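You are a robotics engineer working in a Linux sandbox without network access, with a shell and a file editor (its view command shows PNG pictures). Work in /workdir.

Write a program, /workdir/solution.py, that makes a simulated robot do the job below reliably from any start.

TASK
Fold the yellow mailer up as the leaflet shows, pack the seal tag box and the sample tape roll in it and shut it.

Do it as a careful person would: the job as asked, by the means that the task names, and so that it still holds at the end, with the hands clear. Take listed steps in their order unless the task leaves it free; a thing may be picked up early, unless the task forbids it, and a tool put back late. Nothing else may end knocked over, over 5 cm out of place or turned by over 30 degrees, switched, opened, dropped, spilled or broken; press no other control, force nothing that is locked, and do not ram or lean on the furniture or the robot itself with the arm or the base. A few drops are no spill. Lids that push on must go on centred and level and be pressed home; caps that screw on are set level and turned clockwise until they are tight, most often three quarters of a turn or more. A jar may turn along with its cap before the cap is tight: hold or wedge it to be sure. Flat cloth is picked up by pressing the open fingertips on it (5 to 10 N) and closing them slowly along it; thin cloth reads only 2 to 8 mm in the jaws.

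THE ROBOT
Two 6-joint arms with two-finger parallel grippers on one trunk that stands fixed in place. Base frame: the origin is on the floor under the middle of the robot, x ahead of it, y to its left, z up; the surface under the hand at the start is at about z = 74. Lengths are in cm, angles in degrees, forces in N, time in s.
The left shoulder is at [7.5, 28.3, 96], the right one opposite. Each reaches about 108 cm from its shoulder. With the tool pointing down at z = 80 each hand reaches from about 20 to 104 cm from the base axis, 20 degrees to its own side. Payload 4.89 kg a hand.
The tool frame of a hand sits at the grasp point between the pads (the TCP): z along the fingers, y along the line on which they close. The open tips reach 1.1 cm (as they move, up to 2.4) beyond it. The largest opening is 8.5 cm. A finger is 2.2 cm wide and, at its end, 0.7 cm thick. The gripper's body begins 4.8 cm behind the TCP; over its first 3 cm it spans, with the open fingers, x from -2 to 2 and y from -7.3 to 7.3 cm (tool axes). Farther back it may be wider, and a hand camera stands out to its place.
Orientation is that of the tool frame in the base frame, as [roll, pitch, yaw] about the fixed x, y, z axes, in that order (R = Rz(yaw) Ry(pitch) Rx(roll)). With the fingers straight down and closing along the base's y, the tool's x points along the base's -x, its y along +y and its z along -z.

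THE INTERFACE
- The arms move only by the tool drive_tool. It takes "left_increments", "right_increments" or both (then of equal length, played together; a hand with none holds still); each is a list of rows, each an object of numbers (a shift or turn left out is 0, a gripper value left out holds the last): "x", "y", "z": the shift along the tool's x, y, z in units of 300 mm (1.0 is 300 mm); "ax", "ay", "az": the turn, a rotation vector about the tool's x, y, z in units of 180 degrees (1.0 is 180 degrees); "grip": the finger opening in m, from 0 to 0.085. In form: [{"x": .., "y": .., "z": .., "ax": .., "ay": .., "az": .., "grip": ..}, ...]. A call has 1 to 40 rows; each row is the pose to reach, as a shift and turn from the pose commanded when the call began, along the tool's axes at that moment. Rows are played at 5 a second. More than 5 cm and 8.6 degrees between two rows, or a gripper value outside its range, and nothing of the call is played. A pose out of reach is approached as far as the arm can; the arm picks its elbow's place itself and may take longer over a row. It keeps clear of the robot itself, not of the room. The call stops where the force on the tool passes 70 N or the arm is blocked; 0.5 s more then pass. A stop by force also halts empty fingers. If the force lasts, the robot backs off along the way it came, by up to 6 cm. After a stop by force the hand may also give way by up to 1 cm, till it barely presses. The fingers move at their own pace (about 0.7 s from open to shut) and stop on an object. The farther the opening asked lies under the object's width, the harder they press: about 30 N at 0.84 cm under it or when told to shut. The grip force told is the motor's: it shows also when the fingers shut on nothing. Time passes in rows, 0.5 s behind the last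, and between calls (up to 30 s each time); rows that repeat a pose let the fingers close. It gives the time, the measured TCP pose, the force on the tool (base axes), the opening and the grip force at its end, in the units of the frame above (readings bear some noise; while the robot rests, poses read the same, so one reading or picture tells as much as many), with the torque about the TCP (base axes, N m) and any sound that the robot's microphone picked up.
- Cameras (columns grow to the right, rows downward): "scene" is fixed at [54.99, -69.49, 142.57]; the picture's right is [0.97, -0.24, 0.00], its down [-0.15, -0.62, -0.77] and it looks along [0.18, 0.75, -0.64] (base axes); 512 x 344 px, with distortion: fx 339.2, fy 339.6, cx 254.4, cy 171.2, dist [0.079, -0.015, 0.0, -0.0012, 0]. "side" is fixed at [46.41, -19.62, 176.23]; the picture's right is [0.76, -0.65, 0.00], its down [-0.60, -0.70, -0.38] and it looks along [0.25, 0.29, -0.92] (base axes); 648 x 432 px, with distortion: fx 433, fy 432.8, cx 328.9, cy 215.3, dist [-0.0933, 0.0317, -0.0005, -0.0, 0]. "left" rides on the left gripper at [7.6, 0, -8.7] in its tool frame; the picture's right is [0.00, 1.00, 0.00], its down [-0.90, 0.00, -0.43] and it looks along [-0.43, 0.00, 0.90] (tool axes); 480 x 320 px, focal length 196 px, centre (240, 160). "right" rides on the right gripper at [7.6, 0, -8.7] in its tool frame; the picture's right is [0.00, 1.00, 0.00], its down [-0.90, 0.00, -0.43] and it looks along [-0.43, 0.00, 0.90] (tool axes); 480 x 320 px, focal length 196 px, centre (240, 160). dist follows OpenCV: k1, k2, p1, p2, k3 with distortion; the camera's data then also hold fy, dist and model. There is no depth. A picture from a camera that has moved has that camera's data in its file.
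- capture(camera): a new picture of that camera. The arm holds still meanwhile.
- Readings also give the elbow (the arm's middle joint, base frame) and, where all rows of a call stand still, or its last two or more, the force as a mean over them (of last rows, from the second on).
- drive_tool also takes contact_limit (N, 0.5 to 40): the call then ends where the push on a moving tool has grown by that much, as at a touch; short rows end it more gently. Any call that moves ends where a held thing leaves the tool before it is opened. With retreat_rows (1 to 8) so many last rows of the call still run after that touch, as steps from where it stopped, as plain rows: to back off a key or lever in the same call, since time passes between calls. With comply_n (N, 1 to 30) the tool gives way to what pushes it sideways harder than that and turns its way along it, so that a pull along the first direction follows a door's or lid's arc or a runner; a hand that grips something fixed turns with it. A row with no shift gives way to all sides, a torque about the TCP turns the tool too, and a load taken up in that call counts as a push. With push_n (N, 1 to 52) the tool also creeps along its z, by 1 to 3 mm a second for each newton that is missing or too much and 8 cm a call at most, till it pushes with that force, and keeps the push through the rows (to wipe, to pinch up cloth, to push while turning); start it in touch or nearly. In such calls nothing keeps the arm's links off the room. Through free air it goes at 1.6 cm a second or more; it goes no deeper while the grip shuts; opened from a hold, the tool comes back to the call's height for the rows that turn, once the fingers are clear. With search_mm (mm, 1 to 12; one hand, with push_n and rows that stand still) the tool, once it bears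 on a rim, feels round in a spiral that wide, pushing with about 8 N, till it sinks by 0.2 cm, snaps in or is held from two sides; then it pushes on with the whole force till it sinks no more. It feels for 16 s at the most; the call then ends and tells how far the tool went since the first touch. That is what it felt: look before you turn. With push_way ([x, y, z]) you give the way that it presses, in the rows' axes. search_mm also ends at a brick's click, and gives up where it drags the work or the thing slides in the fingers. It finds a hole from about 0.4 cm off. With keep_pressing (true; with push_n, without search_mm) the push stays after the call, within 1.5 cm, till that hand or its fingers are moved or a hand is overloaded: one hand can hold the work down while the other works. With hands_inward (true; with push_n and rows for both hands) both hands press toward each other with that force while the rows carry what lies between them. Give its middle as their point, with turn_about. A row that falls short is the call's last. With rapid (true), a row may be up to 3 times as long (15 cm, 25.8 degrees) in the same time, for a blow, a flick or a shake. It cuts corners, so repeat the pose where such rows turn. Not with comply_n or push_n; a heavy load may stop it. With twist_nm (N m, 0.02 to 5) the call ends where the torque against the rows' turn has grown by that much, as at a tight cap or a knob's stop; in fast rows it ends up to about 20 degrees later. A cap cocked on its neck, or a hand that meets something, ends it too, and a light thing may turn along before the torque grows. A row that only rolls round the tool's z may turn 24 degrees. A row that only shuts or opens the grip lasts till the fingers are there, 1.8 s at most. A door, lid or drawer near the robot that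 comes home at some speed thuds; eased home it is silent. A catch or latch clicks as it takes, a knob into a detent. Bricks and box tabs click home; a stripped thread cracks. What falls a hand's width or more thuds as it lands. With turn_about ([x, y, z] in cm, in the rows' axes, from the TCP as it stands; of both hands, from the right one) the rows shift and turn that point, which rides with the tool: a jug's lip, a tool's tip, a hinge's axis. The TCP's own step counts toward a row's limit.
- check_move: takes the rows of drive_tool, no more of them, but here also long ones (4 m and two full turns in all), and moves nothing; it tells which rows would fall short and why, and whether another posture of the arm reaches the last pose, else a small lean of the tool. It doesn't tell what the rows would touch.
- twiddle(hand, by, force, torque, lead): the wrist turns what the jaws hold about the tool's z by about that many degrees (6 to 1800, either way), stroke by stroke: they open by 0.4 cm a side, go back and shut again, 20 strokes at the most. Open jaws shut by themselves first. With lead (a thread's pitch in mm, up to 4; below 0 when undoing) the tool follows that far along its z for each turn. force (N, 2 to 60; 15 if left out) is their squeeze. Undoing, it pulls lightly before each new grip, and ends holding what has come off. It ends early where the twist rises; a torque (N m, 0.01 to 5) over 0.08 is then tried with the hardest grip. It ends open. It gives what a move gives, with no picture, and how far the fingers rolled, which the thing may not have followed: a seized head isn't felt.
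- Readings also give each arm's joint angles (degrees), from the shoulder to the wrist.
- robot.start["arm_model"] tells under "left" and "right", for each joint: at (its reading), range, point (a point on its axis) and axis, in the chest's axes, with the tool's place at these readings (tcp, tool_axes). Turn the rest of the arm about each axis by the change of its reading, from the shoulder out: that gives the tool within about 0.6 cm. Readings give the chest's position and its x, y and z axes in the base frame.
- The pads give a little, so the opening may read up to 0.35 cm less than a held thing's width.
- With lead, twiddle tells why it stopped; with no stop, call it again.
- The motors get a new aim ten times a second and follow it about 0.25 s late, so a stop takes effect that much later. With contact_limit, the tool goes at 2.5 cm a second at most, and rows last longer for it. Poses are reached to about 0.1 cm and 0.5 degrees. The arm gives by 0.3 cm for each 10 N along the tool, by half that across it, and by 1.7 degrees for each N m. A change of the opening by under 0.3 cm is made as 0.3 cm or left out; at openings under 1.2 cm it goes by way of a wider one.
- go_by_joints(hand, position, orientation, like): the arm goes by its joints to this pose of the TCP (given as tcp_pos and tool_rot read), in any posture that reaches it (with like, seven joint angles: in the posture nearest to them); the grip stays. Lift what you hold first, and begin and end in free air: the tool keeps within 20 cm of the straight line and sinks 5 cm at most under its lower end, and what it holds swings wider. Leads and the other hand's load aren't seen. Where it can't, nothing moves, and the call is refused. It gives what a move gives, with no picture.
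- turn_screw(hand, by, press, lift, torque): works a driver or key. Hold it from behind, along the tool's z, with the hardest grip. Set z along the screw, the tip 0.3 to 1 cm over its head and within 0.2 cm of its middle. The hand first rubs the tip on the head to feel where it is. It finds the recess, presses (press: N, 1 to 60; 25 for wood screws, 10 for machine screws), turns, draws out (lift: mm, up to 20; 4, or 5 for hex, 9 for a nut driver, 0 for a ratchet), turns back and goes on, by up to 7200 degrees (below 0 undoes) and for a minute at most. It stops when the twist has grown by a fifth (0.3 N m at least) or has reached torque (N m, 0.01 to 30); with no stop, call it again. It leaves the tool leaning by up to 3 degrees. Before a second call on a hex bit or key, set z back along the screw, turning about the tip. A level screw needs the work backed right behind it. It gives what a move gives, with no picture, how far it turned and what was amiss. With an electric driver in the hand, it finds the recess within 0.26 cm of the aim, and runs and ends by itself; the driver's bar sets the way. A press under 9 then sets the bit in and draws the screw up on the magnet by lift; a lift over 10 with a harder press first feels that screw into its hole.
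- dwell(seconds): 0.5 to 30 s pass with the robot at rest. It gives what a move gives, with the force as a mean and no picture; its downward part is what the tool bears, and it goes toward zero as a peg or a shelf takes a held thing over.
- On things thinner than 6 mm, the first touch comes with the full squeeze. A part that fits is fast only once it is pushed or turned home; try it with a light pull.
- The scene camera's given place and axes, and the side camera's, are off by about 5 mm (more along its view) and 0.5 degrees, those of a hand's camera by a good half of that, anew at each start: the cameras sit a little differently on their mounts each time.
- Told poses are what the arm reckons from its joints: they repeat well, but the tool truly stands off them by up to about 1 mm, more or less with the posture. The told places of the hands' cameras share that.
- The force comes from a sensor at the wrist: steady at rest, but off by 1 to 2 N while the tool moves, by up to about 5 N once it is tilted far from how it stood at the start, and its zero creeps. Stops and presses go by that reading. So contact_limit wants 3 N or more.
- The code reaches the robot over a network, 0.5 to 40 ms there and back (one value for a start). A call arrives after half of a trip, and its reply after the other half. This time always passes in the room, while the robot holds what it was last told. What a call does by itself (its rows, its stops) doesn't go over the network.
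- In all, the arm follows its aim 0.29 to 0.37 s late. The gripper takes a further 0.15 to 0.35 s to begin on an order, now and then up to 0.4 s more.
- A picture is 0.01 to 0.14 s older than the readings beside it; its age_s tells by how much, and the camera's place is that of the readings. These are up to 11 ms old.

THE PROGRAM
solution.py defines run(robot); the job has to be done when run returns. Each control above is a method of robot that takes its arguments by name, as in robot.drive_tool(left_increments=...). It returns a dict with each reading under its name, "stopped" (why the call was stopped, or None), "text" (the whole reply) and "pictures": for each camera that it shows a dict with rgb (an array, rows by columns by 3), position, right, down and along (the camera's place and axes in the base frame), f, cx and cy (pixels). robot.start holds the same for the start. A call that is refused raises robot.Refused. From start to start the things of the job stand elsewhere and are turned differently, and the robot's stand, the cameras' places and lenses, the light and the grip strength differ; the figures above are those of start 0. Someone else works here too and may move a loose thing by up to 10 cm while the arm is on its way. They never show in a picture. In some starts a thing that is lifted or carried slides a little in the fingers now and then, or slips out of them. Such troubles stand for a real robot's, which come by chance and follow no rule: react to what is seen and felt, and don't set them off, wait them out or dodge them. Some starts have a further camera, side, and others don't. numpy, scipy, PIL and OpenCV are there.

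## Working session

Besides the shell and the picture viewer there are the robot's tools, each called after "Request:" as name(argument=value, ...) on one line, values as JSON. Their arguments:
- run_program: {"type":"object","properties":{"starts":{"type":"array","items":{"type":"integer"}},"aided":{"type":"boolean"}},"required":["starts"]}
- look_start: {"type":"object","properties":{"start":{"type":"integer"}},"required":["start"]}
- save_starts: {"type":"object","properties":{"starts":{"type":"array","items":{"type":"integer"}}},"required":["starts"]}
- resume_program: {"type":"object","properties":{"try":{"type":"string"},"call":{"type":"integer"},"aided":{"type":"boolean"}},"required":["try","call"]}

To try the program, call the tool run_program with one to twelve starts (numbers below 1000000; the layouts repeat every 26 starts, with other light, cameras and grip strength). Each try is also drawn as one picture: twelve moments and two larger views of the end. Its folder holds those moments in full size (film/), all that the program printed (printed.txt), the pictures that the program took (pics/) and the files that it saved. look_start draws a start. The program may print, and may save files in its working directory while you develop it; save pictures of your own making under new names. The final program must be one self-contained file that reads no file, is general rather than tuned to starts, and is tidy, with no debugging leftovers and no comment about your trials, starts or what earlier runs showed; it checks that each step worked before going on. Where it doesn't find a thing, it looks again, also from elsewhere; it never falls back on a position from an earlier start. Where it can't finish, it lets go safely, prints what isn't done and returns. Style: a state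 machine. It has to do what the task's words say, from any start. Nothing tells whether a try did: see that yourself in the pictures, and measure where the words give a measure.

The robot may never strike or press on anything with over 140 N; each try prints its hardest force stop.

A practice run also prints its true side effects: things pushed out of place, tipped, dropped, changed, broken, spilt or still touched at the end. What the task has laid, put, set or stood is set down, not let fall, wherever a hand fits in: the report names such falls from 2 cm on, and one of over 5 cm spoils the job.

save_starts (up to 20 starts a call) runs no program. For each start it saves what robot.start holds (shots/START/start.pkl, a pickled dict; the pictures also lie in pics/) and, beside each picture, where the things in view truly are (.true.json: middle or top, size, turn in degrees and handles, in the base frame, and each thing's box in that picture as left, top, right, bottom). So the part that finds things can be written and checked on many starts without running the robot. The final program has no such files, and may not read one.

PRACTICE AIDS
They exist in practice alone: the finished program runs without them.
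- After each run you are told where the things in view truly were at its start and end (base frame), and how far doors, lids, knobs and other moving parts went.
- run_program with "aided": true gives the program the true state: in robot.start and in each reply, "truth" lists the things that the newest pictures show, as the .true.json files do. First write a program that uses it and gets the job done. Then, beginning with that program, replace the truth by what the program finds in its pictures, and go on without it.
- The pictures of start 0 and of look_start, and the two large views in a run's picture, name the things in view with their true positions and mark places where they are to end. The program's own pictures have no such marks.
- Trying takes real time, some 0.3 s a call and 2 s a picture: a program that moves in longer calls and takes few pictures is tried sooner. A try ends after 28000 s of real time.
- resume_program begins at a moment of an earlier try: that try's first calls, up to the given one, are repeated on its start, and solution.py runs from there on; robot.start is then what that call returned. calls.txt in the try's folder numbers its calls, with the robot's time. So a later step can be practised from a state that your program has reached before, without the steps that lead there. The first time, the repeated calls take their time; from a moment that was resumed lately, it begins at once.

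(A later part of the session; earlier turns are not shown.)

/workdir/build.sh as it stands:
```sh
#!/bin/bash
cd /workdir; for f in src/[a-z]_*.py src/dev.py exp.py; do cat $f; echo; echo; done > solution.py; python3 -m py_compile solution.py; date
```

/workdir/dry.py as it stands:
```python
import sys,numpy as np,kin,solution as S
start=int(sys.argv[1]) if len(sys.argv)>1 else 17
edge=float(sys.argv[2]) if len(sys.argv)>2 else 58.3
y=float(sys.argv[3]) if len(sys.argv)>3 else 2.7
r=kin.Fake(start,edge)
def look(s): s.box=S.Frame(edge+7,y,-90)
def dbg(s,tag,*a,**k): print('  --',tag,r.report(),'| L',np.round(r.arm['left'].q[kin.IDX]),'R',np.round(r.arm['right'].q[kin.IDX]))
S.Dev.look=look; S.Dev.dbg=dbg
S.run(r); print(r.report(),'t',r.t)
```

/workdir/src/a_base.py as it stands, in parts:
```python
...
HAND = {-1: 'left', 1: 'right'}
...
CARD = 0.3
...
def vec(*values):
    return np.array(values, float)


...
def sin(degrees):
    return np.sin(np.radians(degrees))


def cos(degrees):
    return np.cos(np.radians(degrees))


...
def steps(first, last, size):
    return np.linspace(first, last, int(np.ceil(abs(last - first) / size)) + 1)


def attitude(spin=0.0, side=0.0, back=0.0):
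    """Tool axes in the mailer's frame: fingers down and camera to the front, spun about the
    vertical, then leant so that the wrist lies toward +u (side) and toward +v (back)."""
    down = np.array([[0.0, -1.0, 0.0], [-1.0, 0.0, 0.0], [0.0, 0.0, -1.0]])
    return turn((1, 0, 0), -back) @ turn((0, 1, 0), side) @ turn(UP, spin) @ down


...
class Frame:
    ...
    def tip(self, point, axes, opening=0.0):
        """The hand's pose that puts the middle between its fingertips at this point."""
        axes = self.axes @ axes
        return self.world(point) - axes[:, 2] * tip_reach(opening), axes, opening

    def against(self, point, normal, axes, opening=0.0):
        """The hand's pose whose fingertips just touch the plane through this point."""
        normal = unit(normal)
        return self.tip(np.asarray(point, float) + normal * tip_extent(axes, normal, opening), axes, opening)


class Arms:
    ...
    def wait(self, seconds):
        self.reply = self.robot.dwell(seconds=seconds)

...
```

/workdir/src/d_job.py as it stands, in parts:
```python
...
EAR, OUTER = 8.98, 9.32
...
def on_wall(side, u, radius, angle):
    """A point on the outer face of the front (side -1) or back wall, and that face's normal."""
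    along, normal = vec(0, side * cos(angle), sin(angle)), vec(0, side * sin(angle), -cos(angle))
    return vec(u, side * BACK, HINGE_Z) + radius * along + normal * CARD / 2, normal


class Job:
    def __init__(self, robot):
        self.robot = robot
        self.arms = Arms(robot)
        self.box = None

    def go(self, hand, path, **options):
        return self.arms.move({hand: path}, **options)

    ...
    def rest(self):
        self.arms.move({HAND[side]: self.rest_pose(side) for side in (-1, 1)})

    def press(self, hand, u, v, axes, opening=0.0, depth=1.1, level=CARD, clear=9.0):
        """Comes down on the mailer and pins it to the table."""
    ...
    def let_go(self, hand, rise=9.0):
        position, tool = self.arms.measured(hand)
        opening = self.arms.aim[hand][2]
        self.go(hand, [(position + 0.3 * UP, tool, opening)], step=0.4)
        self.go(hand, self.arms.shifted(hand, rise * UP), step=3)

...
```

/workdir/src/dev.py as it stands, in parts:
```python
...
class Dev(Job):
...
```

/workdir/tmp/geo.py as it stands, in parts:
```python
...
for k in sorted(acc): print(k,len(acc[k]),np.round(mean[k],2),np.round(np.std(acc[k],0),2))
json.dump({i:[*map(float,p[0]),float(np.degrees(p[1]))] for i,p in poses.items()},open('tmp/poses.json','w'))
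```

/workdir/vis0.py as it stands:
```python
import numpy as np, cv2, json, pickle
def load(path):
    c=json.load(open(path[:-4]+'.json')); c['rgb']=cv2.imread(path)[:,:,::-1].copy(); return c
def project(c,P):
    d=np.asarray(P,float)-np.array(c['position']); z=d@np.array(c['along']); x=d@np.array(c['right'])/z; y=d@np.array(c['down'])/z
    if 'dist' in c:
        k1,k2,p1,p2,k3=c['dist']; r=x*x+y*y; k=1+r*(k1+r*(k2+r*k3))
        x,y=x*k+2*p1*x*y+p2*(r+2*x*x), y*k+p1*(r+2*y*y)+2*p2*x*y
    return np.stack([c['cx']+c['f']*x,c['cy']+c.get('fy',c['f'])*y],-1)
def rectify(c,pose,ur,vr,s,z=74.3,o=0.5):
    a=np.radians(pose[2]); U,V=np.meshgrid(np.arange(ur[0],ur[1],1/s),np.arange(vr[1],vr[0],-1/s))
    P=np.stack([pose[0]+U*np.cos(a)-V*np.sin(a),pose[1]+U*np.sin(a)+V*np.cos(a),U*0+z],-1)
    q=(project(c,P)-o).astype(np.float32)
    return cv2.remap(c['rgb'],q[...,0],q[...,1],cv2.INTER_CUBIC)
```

Request:
run_program(starts=[17], aided=true)

```text
start 17: the program ran to its end; ended at 163 s after 76 calls; force stops 0; side effects: none; picture: runs/015_start17/film.png
truly, at the start (base frame, cm): yellow mailer middle [73.3, 2.7, 74.1], turned -93.0 degrees; seal tag box middle [83.5, 32.9, 74.8], turned -37.0 degrees; yellow mailer inside top [73.7, 2.7, 74.3], turned -93.0 degrees; sample tape roll middle [74.7, -29.5, 74.9], turned -14.0 degrees; yellow mailer right front ear middle [64.7, -8.2, 74.1], turned to -0.0 degrees (shut 90.0, open 0.0); yellow mailer right inner wall middle [72.4, -16.4, 74.1], turned to -0.0 degrees (shut 90.0, open 0.0); yellow mailer right wall top middle [72.6, -13.1, 74.1], turned to -0.0 degrees (shut 90.0, open 0.0); yellow mailer right outer wall middle [72.7, -9.7, 74.1], turned to -0.0 degrees (shut 90.0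, open 0.0); yellow mailer left inner wall middle [74.2, 21.7, 74.1], turned to -0.0 degrees (shut 90.0, open 0.0); yellow mailer front wall middle [65.1, 3.1, 74.1], turned to 0.0 degrees (shut 90.0, open 0.0); yellow mailer left front ear middle [65.8, 14.3, 74.1], turned to -0.0 degrees (shut 90.0, open 0.0); yellow mailer left wall top middle [74.0, 18.4, 74.1], turned to -0.0 degrees (shut 90.0, open 0.0); yellow mailer left outer wall middle [73.9, 15.1, 74.1], turned to -0.0 degrees (shut 90.0, open 0.0); yellow mailer right back ear middle [80.8, -8.9, 74.1], turned to 0.0 degrees (shut 90.0, open 0.0); yellow mailer left back ear middle [81.9, 13.5, 74.1], turned to 0.0 degrees (shut 90.0, open 0.0); yellow mailer back wall middle [81.5, 2.3, 74.1], turned to -0.0 degrees (shut 90.0, open 0.0)
truly, at the end (base frame, cm): yellow mailer middle [65.4, 3.2, 74.1], turned -88.0 degrees; seal tag box middle [83.5, 32.9, 74.8], turned -37.0 degrees; yellow mailer inside top [65.8, 3.2, 74.3], turned -88.0 degrees; sample tape roll middle [74.7, -29.5, 74.9], turned -14.0 degrees; yellow mailer right lid wing middle [73.0, -6.9, 85.1], turned to 16.6 degrees (shut 90.0, open 0.0); yellow mailer left lid wing middle [72.9, 13.9, 84.9], turned to 0.1 degrees (shut 90.0, open 0.0); yellow mailer left front ear middle [59.3, 14.2, 77.0], turned to -1.2 degrees (shut 90.0, open 0.0); yellow mailer right front ear middle [60.1, -8.3, 77.0], turned to -1.2 degrees (shut 90.0, open 0.0); yellow mailer left inner wall middle [64.7, 22.2, 74.2], turned to -0.0 degrees (shut 90.0, open 0.0); yellow mailer right inner wall middle [66.0, -15.9, 74.2], turned to -0.0 degrees (shut 90.0, open 0.0); yellow mailer left wall top middle [64.9, 19.0, 74.2], turned to -0.0 degrees (shut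 90.0, open 0.0); yellow mailer right wall top middle [65.9, -12.6, 74.2], turned to -0.0 degrees (shut 90.0, open 0.0); yellow mailer left back ear middle [70.9, 14.6, 76.9], turned to -1.4 degrees (shut 90.0, open 0.0); yellow mailer right back ear middle [71.7, -7.9, 76.9], turned to -1.3 degrees (shut 90.0, open 0.0); yellow mailer left outer wall middle [65.0, 15.6, 74.2], turned to 0.0 degrees (shut 90.0, open 0.0); yellow mailer right outer wall middle [65.8, -9.2, 74.2], turned to 0.0 degrees (shut 90.0, open 0.0)
truly, parts that move: yellow mailer right front ear turns from 90 (shut) to 0 (open) degrees: -0 at the start, -2.9 to -0 on the way, -1.2 at the end; yellow mailer right inner wall turns from 90 (shut) to 0 (open) degrees: -0 at the start, -0 to -0 on the way, -0 at the end; yellow mailer right wall top turns from 90 (shut) to 0 (open) degrees: -0 at the start, -0 to -0 on the way, -0 at the end; yellow mailer right outer wall turns from 90 (shut) to 0 (open) degrees: -0 at the start, -0 to 1.2 on the way, 0 at the end; yellow mailer left inner wall turns from 90 (shut) to 0 (open) degrees: -0 at the start, -0 to -0 on the way, -0 at the end; yellow mailer front wall turns from 90 (shut) to 0 (open) degrees: 0 at the start, 0 to 136 on the way, 80.9 at the end; yellow mailer left front ear turns from 90 (shut) to 0 (open) degrees: -0 at the start, -2.9 to 0.1 on the way, -1.2 at the end; yellow mailer left wall top turns from 90 (shut) to 0 (open) degrees: -0 at the start, -0 to -0 on the way, -0 at the end
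LOOK 73.28 2.68 -92.5  
LOOK 65.74 2.69 -90.3  
  press d[-0.01 -0.  ] 0.0 t0  L [ 3.   3.3 15.8] R [0.  0.  0.1] 
  lifted d[-0.01  1.8 ] 0.0 t50 bw=49 fw=5 L [ 2.9  2.8 16.8] R [-2.9 -5.6  0.5] 
  free d[-0.08  0.29] -0.2 t22 bw=22 fw=1 low=1 L [ 0.3 -0.5 -0.8] R [-2.4 -4.1  1.5] 
  press d[-0.07 -0.16] -0.3 t0 bw=22 L [ 3.1  2.7 23.6] R [-2.3 -4.   1.2] 
  over d[-0.43 -0.31] 1.9 t5 bw=133 fw=5 lid=2 rbe=-1 rlw=20 L [-2.1 -1.3 24.7] R [-5.6  2.2  1. ] 
  free d[-0.4  -0.26] 2.2 t0 bw=77 lbe=-1 lid=1 rbe=-1 rlw=17 L [ 0.3 -0.5  1.9] R [-6.2 -0.5 -0.7] 
LOOK 65.50 3.10 -88.2  lbe=-1 rlw=17
  press d[-0.02 -0.06] -0.3 t0 bw=77 lbe=-1 lid=1 rbe=-1 rlw=17 L [ 2.   4.1 17. ] R [-0.1 -0.3  0.6] 
  over d[-0.06 -0.08] -0.0 t0 bw=75 fw=136 lbe=-1 lfe=-3 rbe=-1 rfe=-3 rlw=17 L [ 0.1  3.2 17.2] R [-1.6 -8.2  4.1] 
  free d[-0.08 -0.13] -0.2 t0 bw=75 fw=81 lbe=-1 lfe=-1 rfe=-1 rlw=17 L [-0.1 -0.4  0.8] R [-2.8 -4.1  1.4] 
LOOK 65.40 3.20 -88.2  lbe=-1 lfe=-1 rbe=-1 rfe=-1 rlw=17
```

View /workdir/runs/015_start17/film.png

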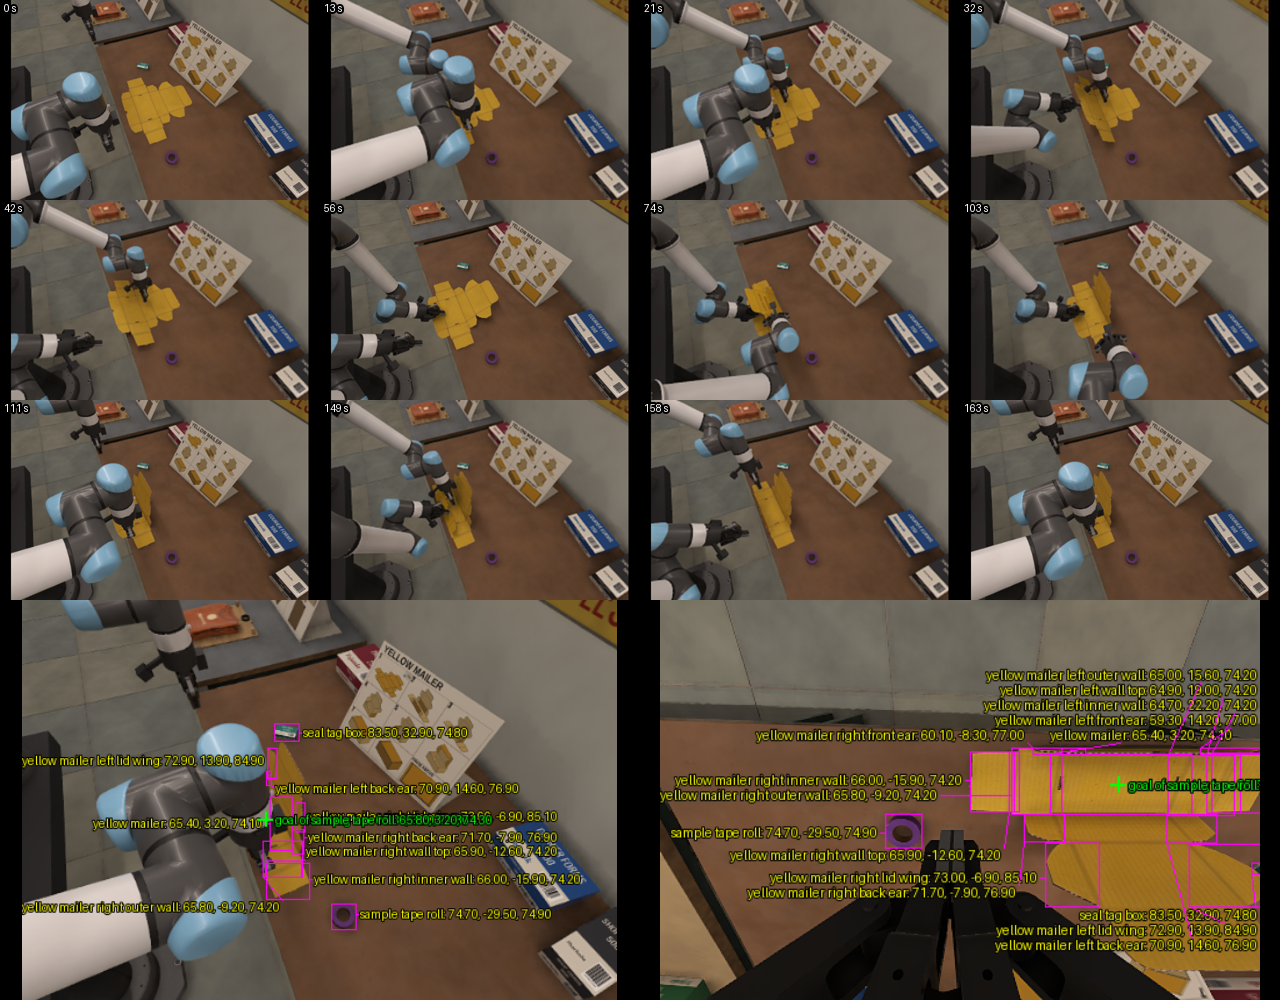

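```bash
cd /workdir && ls runs/015_start17/pics/*.png | tail -22; tail -8 runs/015_start17/calls.txt
```

```text
runs/015_start17/pics/035_side.png
runs/015_start17/pics/036_scene.png
runs/015_start17/pics/042_side.png
runs/015_start17/pics/043_scene.png
runs/015_start17/pics/052_side.png
runs/015_start17/pics/053_scene.png
runs/015_start17/pics/059_side.png
runs/015_start17/pics/060_scene.png
runs/015_start17/pics/062_side.png
runs/015_start17/pics/063_scene.png
runs/015_start17/pics/064_left.png
runs/015_start17/pics/065_right.png
runs/015_start17/pics/069_side.png
runs/015_start17/pics/070_scene.png
runs/015_start17/pics/076_side.png
runs/015_start17/pics/077_scene.png
runs/015_start17/pics/084_side.png
runs/015_start17/pics/085_scene.png
runs/015_start17/pics/087_side.png
runs/015_start17/pics/088_scene.png
runs/015_start17/pics/089_left.png
runs/015_start17/pics/090_right.png
69 158.1 s drive_tool
70 158.1 s capture
71 158.1 s capture
72 163.3 s drive_tool
73 163.3 s capture
74 163.3 s capture
75 163.3 s capture
76 163.3 s capture
```

```bash
cd /workdir && cat >> src/d_job.py <<'EOF'

    def fold_ears(self, end):
        box, hand, holder = self.box, HAND[end], HAND[-end]
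        self.press(holder, -3 * end, 0, attitude(side=-15 * end), clear=12)
        axes = attitude(side=45 * end)
        for side, wall in ((1, 76), (-1, 81)):
            def push(angle, gap=0.0):
                point, normal = on_ear(end, side, wall, 3.0, 3.4, angle)
                return box.against(point + gap * normal, normal, axes)
            wide = [box.tip((end * 19, 0, 8), axes), box.tip((end * 18, side * 9, 5), axes)]
            self.go(hand, wide + [push(0, 1.2)])
            self.go(hand, [push(a) for a in steps(0, 155, 10)], step=0.8)
            self.arms.wait(5)
            self.dbg('ear over')
            self.go(hand, [push(a, 0.3) for a in steps(155, 85, 15)] + [box.tip((end * 14, 0, 4), axes)], step=1.2)
            self.dbg('ear free')
        self.go(hand, box.tip((end * 19, 0, 12), axes))
        self.let_go(holder, 14)
EOF
python3 - <<'EOF'
s=open('/workdir/src/d_job.py').read()
s=s.replace('''class Job:''','''def on_ear(end, side, wall, height, radius, angle):
    """A point on the outer face of an ear whose wall stands at this angle, and that face's normal."""
    hinge, outward = on_wall(side, end * EAR, height, wall)
    lengthwise = vec(end, 0, 0)
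    normal = lengthwise * sin(angle) + outward * cos(angle)
    return hinge + radius * (lengthwise * cos(angle) - outward * sin(angle)) + (normal - outward) * CARD / 2, normal


class Job:''')
open('/workdir/src/d_job.py','w').write(s)
EOF
cat > exp.py <<'EOF'
def run(robot):
    j=Dev(robot); j.look(); a=j.arms
    j.fold_ears(1); j.rest(); j.look()
    j.fold_ears(-1); j.rest(); j.look()
EOF
./build.sh; python3 dry.py
```

```text
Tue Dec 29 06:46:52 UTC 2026
  -- ear over  | L [ 15.  42.  96. 142.  76.  15.] R [  5.  45.  97. 147.  45.   8.]
  -- ear free  | L [ 15.  42.  96. 142.  76.  15.] R [ -1.  39. 106. 144.  45.  -2.]
  -- ear over  | L [ 15.  42.  96. 142.  76.  15.] R [  6.  40. 108. 154.  45.   9.]
  -- ear free  | L [ 15.  42.  96. 142.  76.  15.] R [ -1.  39. 106. 144.  45.  -2.]
  -- ear over  | L [  1.  43.  99. 143.  45.   1.] R [ 19.  45.  91. 141.  76.  20.]
  -- ear free  | L [ -7.  37. 108. 138.  45.  -9.] R [ 19.  45.  91. 141.  76.  20.]
  -- ear over  | L [  1.  38. 111. 149.  45.   1.] R [ 19.  45.  91. 141.  76.  20.]
  -- ear free  | L [ -7.  37. 108. 138.  45.  -9.] R [ 19.  45.  91. 141.  76.  20.]
 t 76.4
```

Request:
resume_program(try="015_start17", call=72, aided=true)

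```text
start 17: the program ran to its end; ended at 250 s after 56 calls; force stops 0; side effects: none; picture: runs/016_start17/film.png
truly, at the start (base frame, cm): yellow mailer middle [73.3, 2.7, 74.1], turned -93.0 degrees; seal tag box middle [83.5, 32.9, 74.8], turned -37.0 degrees; yellow mailer inside top [73.7, 2.7, 74.3], turned -93.0 degrees; sample tape roll middle [74.7, -29.5, 74.9], turned -14.0 degrees; yellow mailer right front ear middle [64.7, -8.2, 74.1], turned to -0.0 degrees (shut 90.0, open 0.0); yellow mailer right inner wall middle [72.4, -16.4, 74.1], turned to -0.0 degrees (shut 90.0, open 0.0); yellow mailer right wall top middle [72.6, -13.1, 74.1], turned to -0.0 degrees (shut 90.0, open 0.0); yellow mailer right outer wall middle [72.7, -9.7, 74.1], turned to -0.0 degrees (shut 90.0, open 0.0); yellow mailer left inner wall middle [74.2, 21.7, 74.1], turned to -0.0 degrees (shut 90.0, open 0.0); yellow mailer front wall middle [65.1, 3.1, 74.1], turned to 0.0 degrees (shut 90.0, open 0.0); yellow mailer left front ear middle [65.8, 14.3, 74.1], turned to -0.0 degrees (shut 90.0, open 0.0); yellow mailer left wall top middle [74.0, 18.4, 74.1], turned to -0.0 degrees (shut 90.0, open 0.0); yellow mailer left outer wall middle [73.9, 15.1, 74.1], turned to -0.0 degrees (shut 90.0, open 0.0); yellow mailer right back ear middle [80.8, -8.9, 74.1], turned to 0.0 degrees (shut 90.0, open 0.0); yellow mailer left back ear middle [81.9, 13.5, 74.1], turned to 0.0 degrees (shut 90.0, open 0.0); yellow mailer back wall middle [81.5, 2.3, 74.1], turned to -0.0 degrees (shut 90.0, open 0.0)
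truly, at the end (base frame, cm): yellow mailer middle [65.3, 3.2, 74.1], turned -88.0 degrees; seal tag box middle [83.5, 32.9, 74.8], turned -37.0 degrees; yellow mailer inside top [65.7, 3.2, 74.3], turned -88.0 degrees; sample tape roll middle [74.7, -29.5, 74.9], turned -14.0 degrees; yellow mailer right lid wing middle [73.4, -6.2, 85.0], turned to 47.0 degrees (shut 90.0, open 0.0); yellow mailer left lid wing middle [74.3, 13.9, 84.4], turned to 0.1 degrees (shut 90.0, open 0.0); yellow mailer left front ear middle [61.2, 12.2, 77.6], turned to 86.4 degrees (shut 90.0, open 0.0); yellow mailer right front ear middle [61.8, -6.0, 77.6], turned to 86.3 degrees (shut 90.0, open 0.0); yellow mailer left inner wall middle [64.7, 22.3, 74.2], turned to -0.0 degrees (shut 90.0, open 0.0); yellow mailer right inner wall middle [65.9, -15.9, 74.2], turned to -0.0 degrees (shut 90.0, open 0.0); yellow mailer left wall top middle [64.8, 19.0, 74.2], turned to -0.0 degrees (shut 90.0, open 0.0); yellow mailer right wall top middle [65.8, -12.6, 74.2], turned to -0.0 degrees (shut 90.0, open 0.0); yellow mailer left back ear middle [69.2, 12.5, 77.7], turned to 85.1 degrees (shut 90.0, open 0.0); yellow mailer right back ear middle [69.8, -5.8, 77.7], turned to 84.7 degrees (shut 90.0, open 0.0); yellow mailer left outer wall middle [64.9, 15.6, 74.2], turned to 0.0 degrees (shut 90.0, open 0.0); yellow mailer right outer wall middle [65.7, -9.2, 74.2], turned to 0.0 degrees (shut 90.0, open 0.0)
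truly, parts that move: yellow mailer right front ear turns from 90 (shut) to 0 (open) degrees: -0 at the start, -2.9 to 147.9 on the way, 86.3 at the end; yellow mailer right inner wall turns from 90 (shut) to 0 (open) degrees: -0 at the start, -0 to -0 on the way, -0 at the end; yellow mailer right wall top turns from 90 (shut) to 0 (open) degrees: -0 at the start, -0 to -0 on the way, -0 at the end; yellow mailer right outer wall turns from 90 (shut) to 0 (open) degrees: -0 at the start, -0 to 1.2 on the way, 0 at the end; yellow mailer left inner wall turns from 90 (shut) to 0 (open) degrees: -0 at the start, -0 to -0 on the way, -0 at the end; yellow mailer front wall turns from 90 (shut) to 0 (open) degrees: 0 at the start, 0 to 136 on the way, 73.3 at the end; yellow mailer left front ear turns from 90 (shut) to 0 (open) degrees: -0 at the start, -2.9 to 148.4 on the way, 86.4 at the end; yellow mailer left wall top turns from 90 (shut) to 0 (open) degrees: -0 at the start, -0 to -0 on the way, -0 at the end
LOOK 65.40 3.20 -88.2  lbe=-1 lfe=-1 rbe=-1 rfe=-1 rlw=17
  ear over d[-0.   -0.02] 0.1 t0 bw=65 fw=81 lbe=-1 lfe=-1 rbe=146 rfe=-1 rlw=48 L [ 2.4  2.3 19. ] R [-5.1 -1.1  0.7] 
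  ear free d[-0.   -0.02] 0.1 t0 bw=65 fw=81 lbe=-1 lfe=-1 rbe=85 rfe=-1 rlw=48 L [ 1.9  2.1 19.2] R [-5.3 -0.3  0.1] 
  ear over d[-0.   -0.04] 0.3 t0 bw=65 fw=74 lbe=-1 lfe=-1 rbe=85 rfe=148 rlw=48 L [ 1.8  2.2 19.1] R [-4.7 -0.5  0.7] 
  ear free d[-0.   -0.04] 0.3 t0 bw=65 fw=73 lbe=-1 lfe=-1 rbe=85 rfe=86 rlw=48 L [ 1.6  2.1 19.8] R [-5.7 -0.7  0.2] 
LOOK 65.30 3.20 -88.2  lbe=-1 lfe=-1 rbe=85 rfe=86 rlw=48
  ear over d[0.   0.02] 0.1 t0 bw=68 fw=73 lbe=146 lfe=-1 rbe=85 rfe=86 L [-1.1 -1.   0.3] R [-2.8  0.9 18.1] 
  ear free d[0.   0.02] 0.1 t0 bw=68 fw=73 lbe=85 lfe=-1 rbe=85 rfe=86 L [-1.   0.2 -0.3] R [-2.3  1.2 18.1] 
  ear over d[0.   0.02] 0.1 t0 bw=68 fw=74 lbe=85 lfe=148 rbe=85 rfe=86 L [-1.2  0.9  0. ] R [-2.8  0.9 18.2] 
  ear free d[0.   0.02] 0.1 t0 bw=68 fw=73 lbe=85 lfe=86 rbe=85 rfe=86 L [-0.4  0.   0. ] R [-2.6  0.7 18.3] 
LOOK 65.30 3.20 -88.2  lbe=85 lfe=86 rbe=85 rfe=86 rlw=47
```

```bash
cd /workdir && for r in 010 011 012; do echo == $r; cut -c1-170 runs/${r}_start17/printed.txt | tail -32; done
```

```text
== 010
[-1.   0.6 -2.4] [-0.04 -0.17 -0.98]
hold p [-3.12  3.13  2.22] F [ 2.6 -3.8 31.3]  [] [73.3, 2.7] -93.0 
push p [  3.45 -11.8    2.54] F [ 0.  -6.1  1.6]  [-0.0, 0.0, -0.0] [73.3, 2.7] -93.0 
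lift p [  3.46 -11.72   3.47] F [-0.4 -5.7 -2.1]  [8.8, 0.0, -0.0] [73.3, 2.7] -93.0 
roll p [  4.71 -11.71   2.95] F [-2.2 -1.1  0.9]  [0.1, 0.0, -0.0] [73.3, 2.7] -93.0 
yaw p [  4.86 -11.26   2.97] F [-2.2 -0.7  0.4]  [0.0, 0.0, -0.0] [73.3, 2.7] -93.0 
lean p [  4.8  -11.61   3.36] F [-2.6 -2.4  1.3]  [0.0, 0.0, -0.0] [73.3, 2.7] -93.0 
lean p [  3.95 -12.03   3.53] F [-1.5 -3.9  1.3]  [0.0, 0.0, -0.0] [73.3, 2.7] -93.0 
== 011
press p [-0.01  0.03  1.34] F [-0.7 -3.9  9.7]  [] [73.3, 2.7] -93.0 
drag p [-0.08 -3.83  1.33] F [0.5 2.9 9.3]  [] [69.5, 2.9] -93.0 
drag p [-0.01  0.15  1.3 ] F [-0.2  2.6  8.3]  [] [66.3, 2.7] -90.0 
pose [66.34  2.74] -90.4 74.2 0 {}
hold p [-3.6   2.99  2.74] F [-1.  -6.8 23.4]  [] [67.6, 2.8] -90.0 
push0 p [  2.99 -12.04   1.28] F [-1.9 -3.8  0.9]  [0.0, 0.0, 0.0] [67.6, 2.8] -90.0 
push15 p [  2.95 -11.93   2.58] F [-2.  -3.7  0.9]  [0.0, 0.0, 0.0] [67.6, 2.8] -90.0 
push30 p [  2.98 -11.48   3.68] F [-2.  -3.7  1.2]  [0.0, 0.0, 0.0] [67.6, 2.8] -90.0 
  free p [  3.03 -11.88   0.1 ] F [-2.  -4.   1.7]  [0.0, 0.0, 0.0] [67.6, 2.8] -90.0 
push45 p [  2.98 -10.82   4.73] F [-2.2 -4.   1.2]  [1.3, 0.0, 0.0] [67.6, 2.8] -90.0 
  free p [  3.01 -11.9    0.1 ] F [-2.  -3.9  1.7]  [1.3, 0.0, 0.0] [67.6, 2.8] -90.0 
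push60 p [ 2.99 -9.84  5.49] F [-2.1 -3.7  1.2]  [0.7, 0.0, 0.0] [67.6, 2.8] -90.0 
  free p [  3.   -12.04   1.33] F [-2.  -3.8  1.7]  [0.7, 0.0, 0.0] [67.6, 2.8] -90.0 
push90 p [ 2.97 -7.56  6.19] F [-2.2 -4.   1.3]  [0.7, 0.0, 0.0] [67.7, 2.8] -90.0 
  free p [  3.01 -11.55   3.73] F [-2.  -3.8  1.3]  [0.7, 0.0, 0.0] [67.7, 2.8] -90.0 
later p [  3.01 -11.55   3.73] F [-2.  -3.8  1.3]  [0.7, 0.0, 0.0] [67.7, 2.8] -90.0 
later p [  3.01 -11.55   3.73] F [-2.  -3.8  1.3]  [0.7, 0.0, 0.0] [67.7, 2.8] -90.0 
push105 p [ 2.96 -6.24  6.07] F [-1.9 -4.1  1.4]  [0.7, 0.0, 0.0] [67.7, 2.8] -90.0 
  free p [  3.   -10.77   4.73] F [-2.1 -3.7  1.5]  [0.7, 0.0, 0.0] [67.7, 2.8] -90.0 
push120 p [ 2.95 -5.09  5.6 ] F [-1.7 -4.   1.4]  [0.7, 0.0, 0.0] [67.7, 2.8] -90.0 
  free p [ 3.04 -9.83  5.51] F [-1.8 -3.8  1.4]  [0.7, 0.0, 0.0] [67.7, 2.8] -90.0 
push135 p [ 2.94 -4.15  4.92] F [-1.9 -4.   1.2]  [0.7, 0.0, 0.0] [67.7, 2.8] -90.0 
  free p [ 3.01 -8.72  5.95] F [-2.  -3.8  1.4]  [0.7, 0.0, 0.0] [67.7, 2.8] -90.0 
later p [ 3.01 -8.72  5.95] F [-2.  -3.8  1.4]  [0.7, 0.0, 0.0] [67.7, 2.8] -90.0 
later p [ 3.01 -8.72  5.95] F [-2.  -3.8  1.4]  [0.7, 0.0, 0.0] [67.7, 2.8] -90.0 
== 012
pose [66.34  2.74] -90.4 74.2 0 {}
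hold p [-3.54  2.99  2.74] F [-0.5 -6.7 24. ]  [] [66.3, 2.7] -90.0 
pose [66.34  2.74] -90.4 74.1 0 {}
under p [  3.02 -12.05  -0.72] F [-2.8 -6.6 -0.3]  [2.3, 0.0, 0.0] [66.3, 2.7] -90.0 
push0 p [  3.04 -12.04   0.98] F [-2.4 -4.9 -3.1]  [15.3, 0.0, 0.7] [66.4, 2.7] -90.0 1
push15 p [  2.99 -11.97   2.23] F [-1.4 -5.  -3.2]  [23.1, 0.0, 1.4] [66.5, 2.8] -90.0 1
  free p [  3.05 -11.87  -0.13] F [-2.3 -4.2  1.3]  [8.7, 0.0, 0.1] [66.5, 2.8] -90.0 
push30 p [  3.03 -11.51   3.4 ] F [-3.  -5.  -3.2]  [34.0, 0.0, 1.5] [66.5, 2.8] -90.0 1
  free p [  3.03 -11.89  -0.04] F [-2.2 -4.   1.4]  [14.7, 0.0, 0.1] [66.5, 2.8] -90.0 
push45 p [  3.01 -10.85   4.39] F [-2.9 -5.2 -3.4]  [44.8, 0.0, 1.7] [66.5, 2.8] -90.0 2
  free p [  3.03 -11.93  -0.11] F [-2.6 -4.1  1.3]  [20.8, 0.0, 0.1] [66.5, 2.8] -90.0 
push60 p [ 3.   -9.92  5.21] F [-3.6 -6.2 -2. ]  [60.3, 0.0, 0.1] [66.5, 2.8] -90.0 
  free p [  3.03 -12.08   1.11] F [-2.2 -3.8  1.4]  [29.2, 0.0, 0.1] [66.5, 2.8] -90.0 
push90 p [ 3.02 -7.6   5.99] F [-2.7 -7.4 -0.9]  [85.6, 0.0, 0.1] [66.5, 2.8] -90.0 
  free p [  3.03 -11.53   3.5 ] F [-2.4 -4.1  1.2]  [43.5, 0.0, 0.1] [66.5, 2.8] -90.0 
later p [  3.03 -11.53   3.5 ] F [-2.4 -4.1  1.2]  [43.5, 0.0, 0.1] [66.5, 2.8] -90.0 
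later p [  3.03 -11.53   3.5 ] F [-2.4 -4.1  1.2]  [43.5, 0.0, 0.1] [66.5, 2.8] -90.0 
push105 p [ 3.04 -6.43  5.93] F [-1.8 -7.7  2.3]  [99.3, 0.0, 0.1] [66.5, 2.8] -90.0 
  free p [  2.98 -10.81   4.46] F [-2.2 -4.1  1.5]  [51.0, 0.0, 0.1] [66.5, 2.8] -90.0 
push120 p [ 3.03 -5.26  5.55] F [-2.8 -6.7  4.7]  [114.5, 0.0, 0.1] [66.5, 2.8] -90.0 
  free p [ 2.95 -9.83  5.22] F [-2.3 -4.   1.5]  [60.9, 0.0, 0.1] [66.5, 2.8] -90.0 
push135 p [ 2.99 -4.29  4.91] F [-3.  -7.4  6. ]  [129.5, 0.0, 0.0] [66.5, 2.8] -90.0 
  free p [ 3.04 -8.73  5.77] F [-2.4 -4.2  1. ]  [73.7, 0.0, 0.0] [66.5, 2.8] -90.0 
later p [ 3.04 -8.73  5.77] F [-2.4 -4.2  1. ]  [73.7, 0.0, 0.0] [66.5, 2.8] -90.0 
later p [ 3.04 -8.73  5.77] F [-2.4 -4.2  1. ]  [73.7, 0.0, 0.0] [66.5, 2.8] -90.0 
```

```bash
cd /workdir && cut -c1-170 runs/013_start17/printed.txt | tail -32; sed -n '/^def run/,$p' runs/013_start17/solution.py | head -50
```

```text
pose [66.54  2.76] -90.4 74.1 0 {'fw': 74}
  free p [  2.98 -10.61   4.82] F [-1.6 -3.4  1.4]  [68.8, 0.0, 0.0] [66.5, 2.8] -90.0 
push130 p [ 2.94 -4.32  5.35] F [-1.9 -6.8  3.8]  [127.6, 0.0, 0.0] [66.5, 2.8] -90.0 
later p [ 2.94 -4.32  5.35] F [-1.9 -6.8  3.8]  [127.7, 0.0, 0.0] [66.6, 2.8] -90.0 
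  free p [  2.94 -10.63   4.81] F [-1.6 -3.5  1.6]  [75.0, 0.0, 0.0] [66.6, 2.8] -90.0 
push145 p [ 2.95 -2.73  5.3 ] F [ -0.9 -11.5   5.9]  [140.6, -11.8, 0.0] [66.6, 2.7] -90.0 
  free p [  3.   -10.63   4.77] F [-1.5 -3.4  1.8]  [79.4, -0.9, 0.0] [66.6, 2.7] -90.0 
push160 p [ 2.94 -2.11  4.55] F [  1.4 -15.7  15. ]  [151.6, -44.8, 0.0] [66.6, 2.7] -90.0 
  free p [  3.   -10.6    4.81] F [-1.8 -3.6  1.6]  [84.7, -20.3, 0.0] [66.6, 2.7] -90.0 
push175 p [ 2.95 -1.79  3.78] F [  2.1 -12.   19.1]  [161.0, -77.1, 0.0] [66.7, 2.7] -89.0 
  free p [  2.97 -10.61   4.84] F [-1.8 -3.8  1.8]  [90.6, -38.1, 0.0] [66.7, 2.7] -89.0 
push185 p [ 2.94 -1.77  3.65] F [  3.7 -13.7  32.6]  [162.0, -78.9, 0.0] [66.7, 2.7] -89.0 
  free p [  2.99 -10.61   4.8 ] F [-1.6 -3.3  1.8]  [94.0, -41.8, 0.0] [66.7, 2.7] -89.0 
push185 p [ 2.92 -1.74  3.63] F [  3.9 -13.6  33.7]  [162.1, -78.8, 0.0] [66.7, 2.7] -89.0 
later p [ 2.92 -1.74  3.63] F [  3.9 -13.6  33.7]  [162.1, -78.8, 0.0] [66.7, 2.7] -89.0 
  free p [  2.95 -10.58   4.81] F [-1.6 -3.3  1.8]  [97.2, -45.3, 0.0] [66.7, 2.7] -89.0 
def run(robot):
    g = Rig(robot); M=g.sync()
    D0 = frame([0,0,-1],[1,0,0])
    R1=M@Rx(40)@D0; A=(0,-.6,2.4); B=(0,.6,2.4)
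    N=['front wall','right front ear','back wall']
    def push(th,r=4.7):
        t=np.radians(th)
        return g.tip((3,-5.16-r*np.cos(t)-.15*np.sin(t),.15+r*np.sin(t)-.15*np.cos(t)),R1,0,A if th<135 else B)
    def free():
        g.move(right=[push(a) for a in (120,90,60,45)],hold=2,step=1); g.rep('  free','right',N)
    free()
    for th,w in ((130,20),(145,0),(160,0),(175,0),(185,0),(185,20)):
        g.move(right=[push(a) for a in range(60,th,15)]+[push(th)],hold=4,step=.7); g.rep('push%d'%th,'right',N)
        if w: robot.dwell(seconds=w); g.rep('later','right',N)
        free()
```

```bash
cd /workdir && ls tmp | head -50; ls runs/003_start17/pics runs/004_start17/pics | head -60; python3 -c "
import json
d=json.load(open('shots/17/pics/'+[f for f in __import__('os').listdir('shots/17/pics') if 'side.true' in f][0]))
for t in d['things']: print(json.dumps(t)[:420])
"
```

```text
a.png
geo.py
m0.png
m1.png
m2.png
poses.json
runs/003_start17/pics:
000_left.json
000_left.png
000_right.json
000_right.png
000_scene.json
000_scene.png
000_side.json
000_side.png
003_right.json
003_right.png
006_right.json
006_right.png
008_right.json
008_right.png
010_right.json
010_right.png
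011_side.json
011_side.png
014_right.json
014_right.png
018_right.json
018_right.png
020_right.json
020_right.png
023_right.json
023_right.png
025_right.json
025_right.png

runs/004_start17/pics:
000_left.json
000_left.png
000_right.json
000_right.png
000_scene.json
000_scene.png
000_side.json
000_side.png
024_side.json
024_side.png
027_side.json
027_side.png
029_side.json
029_side.png
031_side.json
031_side.png
033_side.json
033_side.png
036_side.json
036_side.png
038_side.json
038_side.png
040_side.json
040_side.png
042_side.json
042_side.png
045_side.json
045_side.png
047_side.json
{"name": "yellow mailer", "centre": [73.3, 2.7, 74.1], "size": [18.6, 10.3, 0.3], "yaw": -93.0, "tilt": 0, "foot_top_z": [74.0, 74.3], "box": [326, 202, 372, 269]}
{"name": "seal tag box", "centre": [83.5, 32.9, 74.8], "size": [7.2, 4.6, 1.7], "yaw": -37.0, "tilt": 0, "foot_top_z": [74.0, 75.7], "box": [324, 330, 352, 356]}
{"name": "yellow mailer inside", "top": [73.7, 2.7, 74.3], "size": [14.2, 7.6], "yaw": -93.0}
{"name": "sample tape roll", "centre": [74.7, -29.5, 74.9], "size": [5.6, 5.6, 1.8], "yaw": -14.0, "tilt": 0, "foot_top_z": [74.0, 75.8], "box": [312, 126, 330, 145]}
{"name": "yellow mailer right front ear", "centre": [64.7, -8.2, 74.1], "handles": [[65.0, -9.9, 74.1]], "moves": "turns", "axis": [-1.0, 0.05, 0.0], "pivot": [64.6, -5.9, 74.1], "now": -0.0, "shut_open": [90.0, 0.0], "box": [358, 185, 379, 203]}
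{"name": "yellow mailer right inner wall", "centre": [72.4, -16.4, 74.1], "handles": [[72.3, -18.6, 74.1]], "moves": "turns", "axis": [-1.0, 0.05, 0.0], "pivot": [72.5, -13.4, 74.1], "now": -0.0, "shut_open": [90.0, 0.0], "box": [321, 163, 354, 186]}
{"name": "yellow mailer right wall top", "centre": [72.6, -13.1, 74.1], "moves": "turns", "axis": [-1.0, 0.05, 0.0], "pivot": [72.6, -12.7, 74.1], "now": -0.0, "shut_open": [90.0, 0.0], "box": [324, 181, 355, 188]}
{"name": "yellow mailer right outer wall", "centre": [72.7, -9.7, 74.1], "moves": "turns", "axis": [-1.0, 0.05, 0.0], "pivot": [72.9, -6.6, 74.1], "now": -0.0, "shut_open": [90.0, 0.0], "box": [323, 183, 360, 208]}
{"name": "yellow mailer left inner wall", "centre": [74.2, 21.7, 74.1], "handles": [[74.3, 24.0, 74.1]], "moves": "turns", "axis": [1.0, -0.05, 0.0], "pivot": [74.0, 18.8, 74.1], "now": -0.0, "shut_open": [90.0, 0.0], "box": [342, 285, 377, 310]}
{"name": "yellow mailer front wall", "centre": [65.1, 3.1, 74.1], "moves": "turns", "axis": [0.05, 1.0, 0.0], "pivot": [68.1, 2.9, 74.1], "now": 0.0, "shut_open": [90.0, 0.0], "box": [360, 200, 391, 262]}
{"name": "yellow mailer left front ear", "centre": [65.8, 14.3, 74.1], "handles": [[66.2, 16.0, 74.1]], "moves": "turns", "axis": [1.0, -0.05, 0.0], "pivot": [65.4, 12.0, 74.1], "now": -0.0, "shut_open": [90.0, 0.0], "box": [372, 258, 391, 277]}
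{"name": "yellow mailer left wall top", "centre": [74.0, 18.4, 74.1], "moves": "turns", "axis": [1.0, -0.05, 0.0], "pivot": [74.0, 18.1, 74.1], "now": -0.0, "shut_open": [90.0, 0.0], "box": [342, 283, 374, 290]}
{"name": "yellow mailer left outer wall", "centre": [73.9, 15.1, 74.1], "moves": "turns", "axis": [1.0, -0.05, 0.0], "pivot": [73.7, 12.0, 74.1], "now": -0.0, "shut_open": [90.0, 0.0], "box": [338, 263, 375, 290]}
{"name": "yellow mailer right back ear", "centre": [80.8, -8.9, 74.1], "handles": [[80.4, -10.6, 74.1]], "moves": "turns", "axis": [-1.0, 0.05, 0.0], "pivot": [81.1, -6.7, 74.1], "now": 0.0, "shut_open": [90.0, 0.0], "box": [307, 194, 325, 212]}
{"name": "yellow mailer left back ear", "centre": [81.9, 13.5, 74.1], "handles": [[81.6, 15.3, 74.1]], "moves": "turns", "axis": [1.0, -0.05, 0.0], "pivot": [82.0, 11.3, 74.1], "now": 0.0, "shut_open": [90.0, 0.0], "box": [318, 268, 339, 286]}
{"name": "yellow mailer back wall", "centre": [81.5, 2.3, 74.1], "moves": "turns", "axis": [-0.05, -1.0, 0.0], "pivot": [78.4, 2.4, 74.1], "now": -0.0, "shut_open": [90.0, 0.0], "box": [307, 209, 337, 271]}
```

```bash
cd /workdir && cat > tmp/geo2.py <<'EOF'
import sys; sys.path.insert(0,'/workdir')
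from vis0 import *
import glob
from scipy.optimize import minimize
poses=json.load(open('tmp/poses.json'))
S=30; ur=(-24,24); vr=(-13,29)
def yel(im):
    im=im.astype(np.float32); return ((im[...,0]+im[...,1])/2-im[...,2])
ims=[]
for k in range(26):
    p=poses[str(k)] if isinstance(poses,dict) else poses[k]
    for cam in ('side','scene'):
        f=glob.glob('shots/%d/pics/*_%s.png'%(k,cam))[0]; c=load(f)
        ims.append((k,cam,rectify(c,p,ur,vr,10)))
Y=[yel(i[2]) for i in ims]; Y=[y/np.percentile(y,85) for y in Y]
ref=np.median(Y,0).astype(np.float32)
for it in range(2):
    out=[];col=[]
    for y,i in zip(Y,ims):
        W=np.eye(2,3,dtype=np.float32)
        try: cc,W=cv2.findTransformECC(ref,y.astype(np.float32),W,cv2.MOTION_AFFINE,(3,40,1e-4),None,3)
        except cv2.error: continue
        if cc>.93:
            out.append(cv2.warpAffine(y,W,y.shape[::-1],flags=cv2.INTER_LINEAR+cv2.WARP_INVERSE_MAP)); col.append(cv2.warpAffine(i[2],W,y.shape[::-1],flags=cv2.INTER_LINEAR+cv2.WARP_INVERSE_MAP))
    ref=np.mean(out,0).astype(np.float32); print(len(out))
im=cv2.resize(np.mean(col,0).astype(np.float32),None,fx=2.6,fy=2.6,interpolation=cv2.INTER_CUBIC)
im=np.clip(im*1.3,0,255).astype(np.uint8)[:,:,::-1].copy()
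for u in range(-24,24,2): cv2.line(im,(int((u+24)*26),0),(int((u+24)*26),2000),(255,200,100),1); cv2.putText(im,str(u),(int((u+24)*26)+2,12),0,.4,(255,255,255),1)
for v in range(-12,29,2): cv2.line(im,(0,int((29-v)*26)),(2000,int((29-v)*26)),(255,200,100),1); cv2.putText(im,str(v),(2,int((29-v)*26)-2),0,.4,(255,255,255),1)
cv2.imwrite('tmp/a.png',im); np.save('tmp/ref.npy',ref)
r=(ref+ref[:,::-1])/2
for v in np.arange(11,27.1,.5):
    row=r[int(round((29-v)*10))][240:]; lo,hi=np.median(row[160:]),np.median(r[int((29-16)*10)][240:300]); t=(row-lo)/(hi-lo); i=np.argmax(t<.5); print(v,round((i-1+(t[i-1]-.5)/(t[i-1]-t[i]+1e-9)+.5)/10,2),end=' | ')
EOF
python3 tmp/geo2.py
```

```text
42
42
11.0 9.13 | 11.5 9.24 | 12.0 10.2 | 12.5 10.92 | 13.0 11.46 | 13.5 11.92 | 14.0 12.33 | 14.5 12.71 | 15.0 13.05 | 15.5 13.32 | 16.0 13.41 | 16.5 13.41 | 17.0 13.42 | 17.5 13.42 | 18.0 13.39 | 18.5 13.19 | 19.0 12.19 | 19.5 10.81 | 20.0 9.39 | 20.5 8.38 | 21.0 8.07 | 21.5 7.79 | 22.0 7.76 | 22.5 7.77 | 23.0 7.77 | 23.5 7.76 | 24.0 7.75 | 24.5 7.71 | 25.0 7.6 | 25.5 7.35 | 26.0 6.89 | 26.5 5.44 | 27.0 0.18 | 
```

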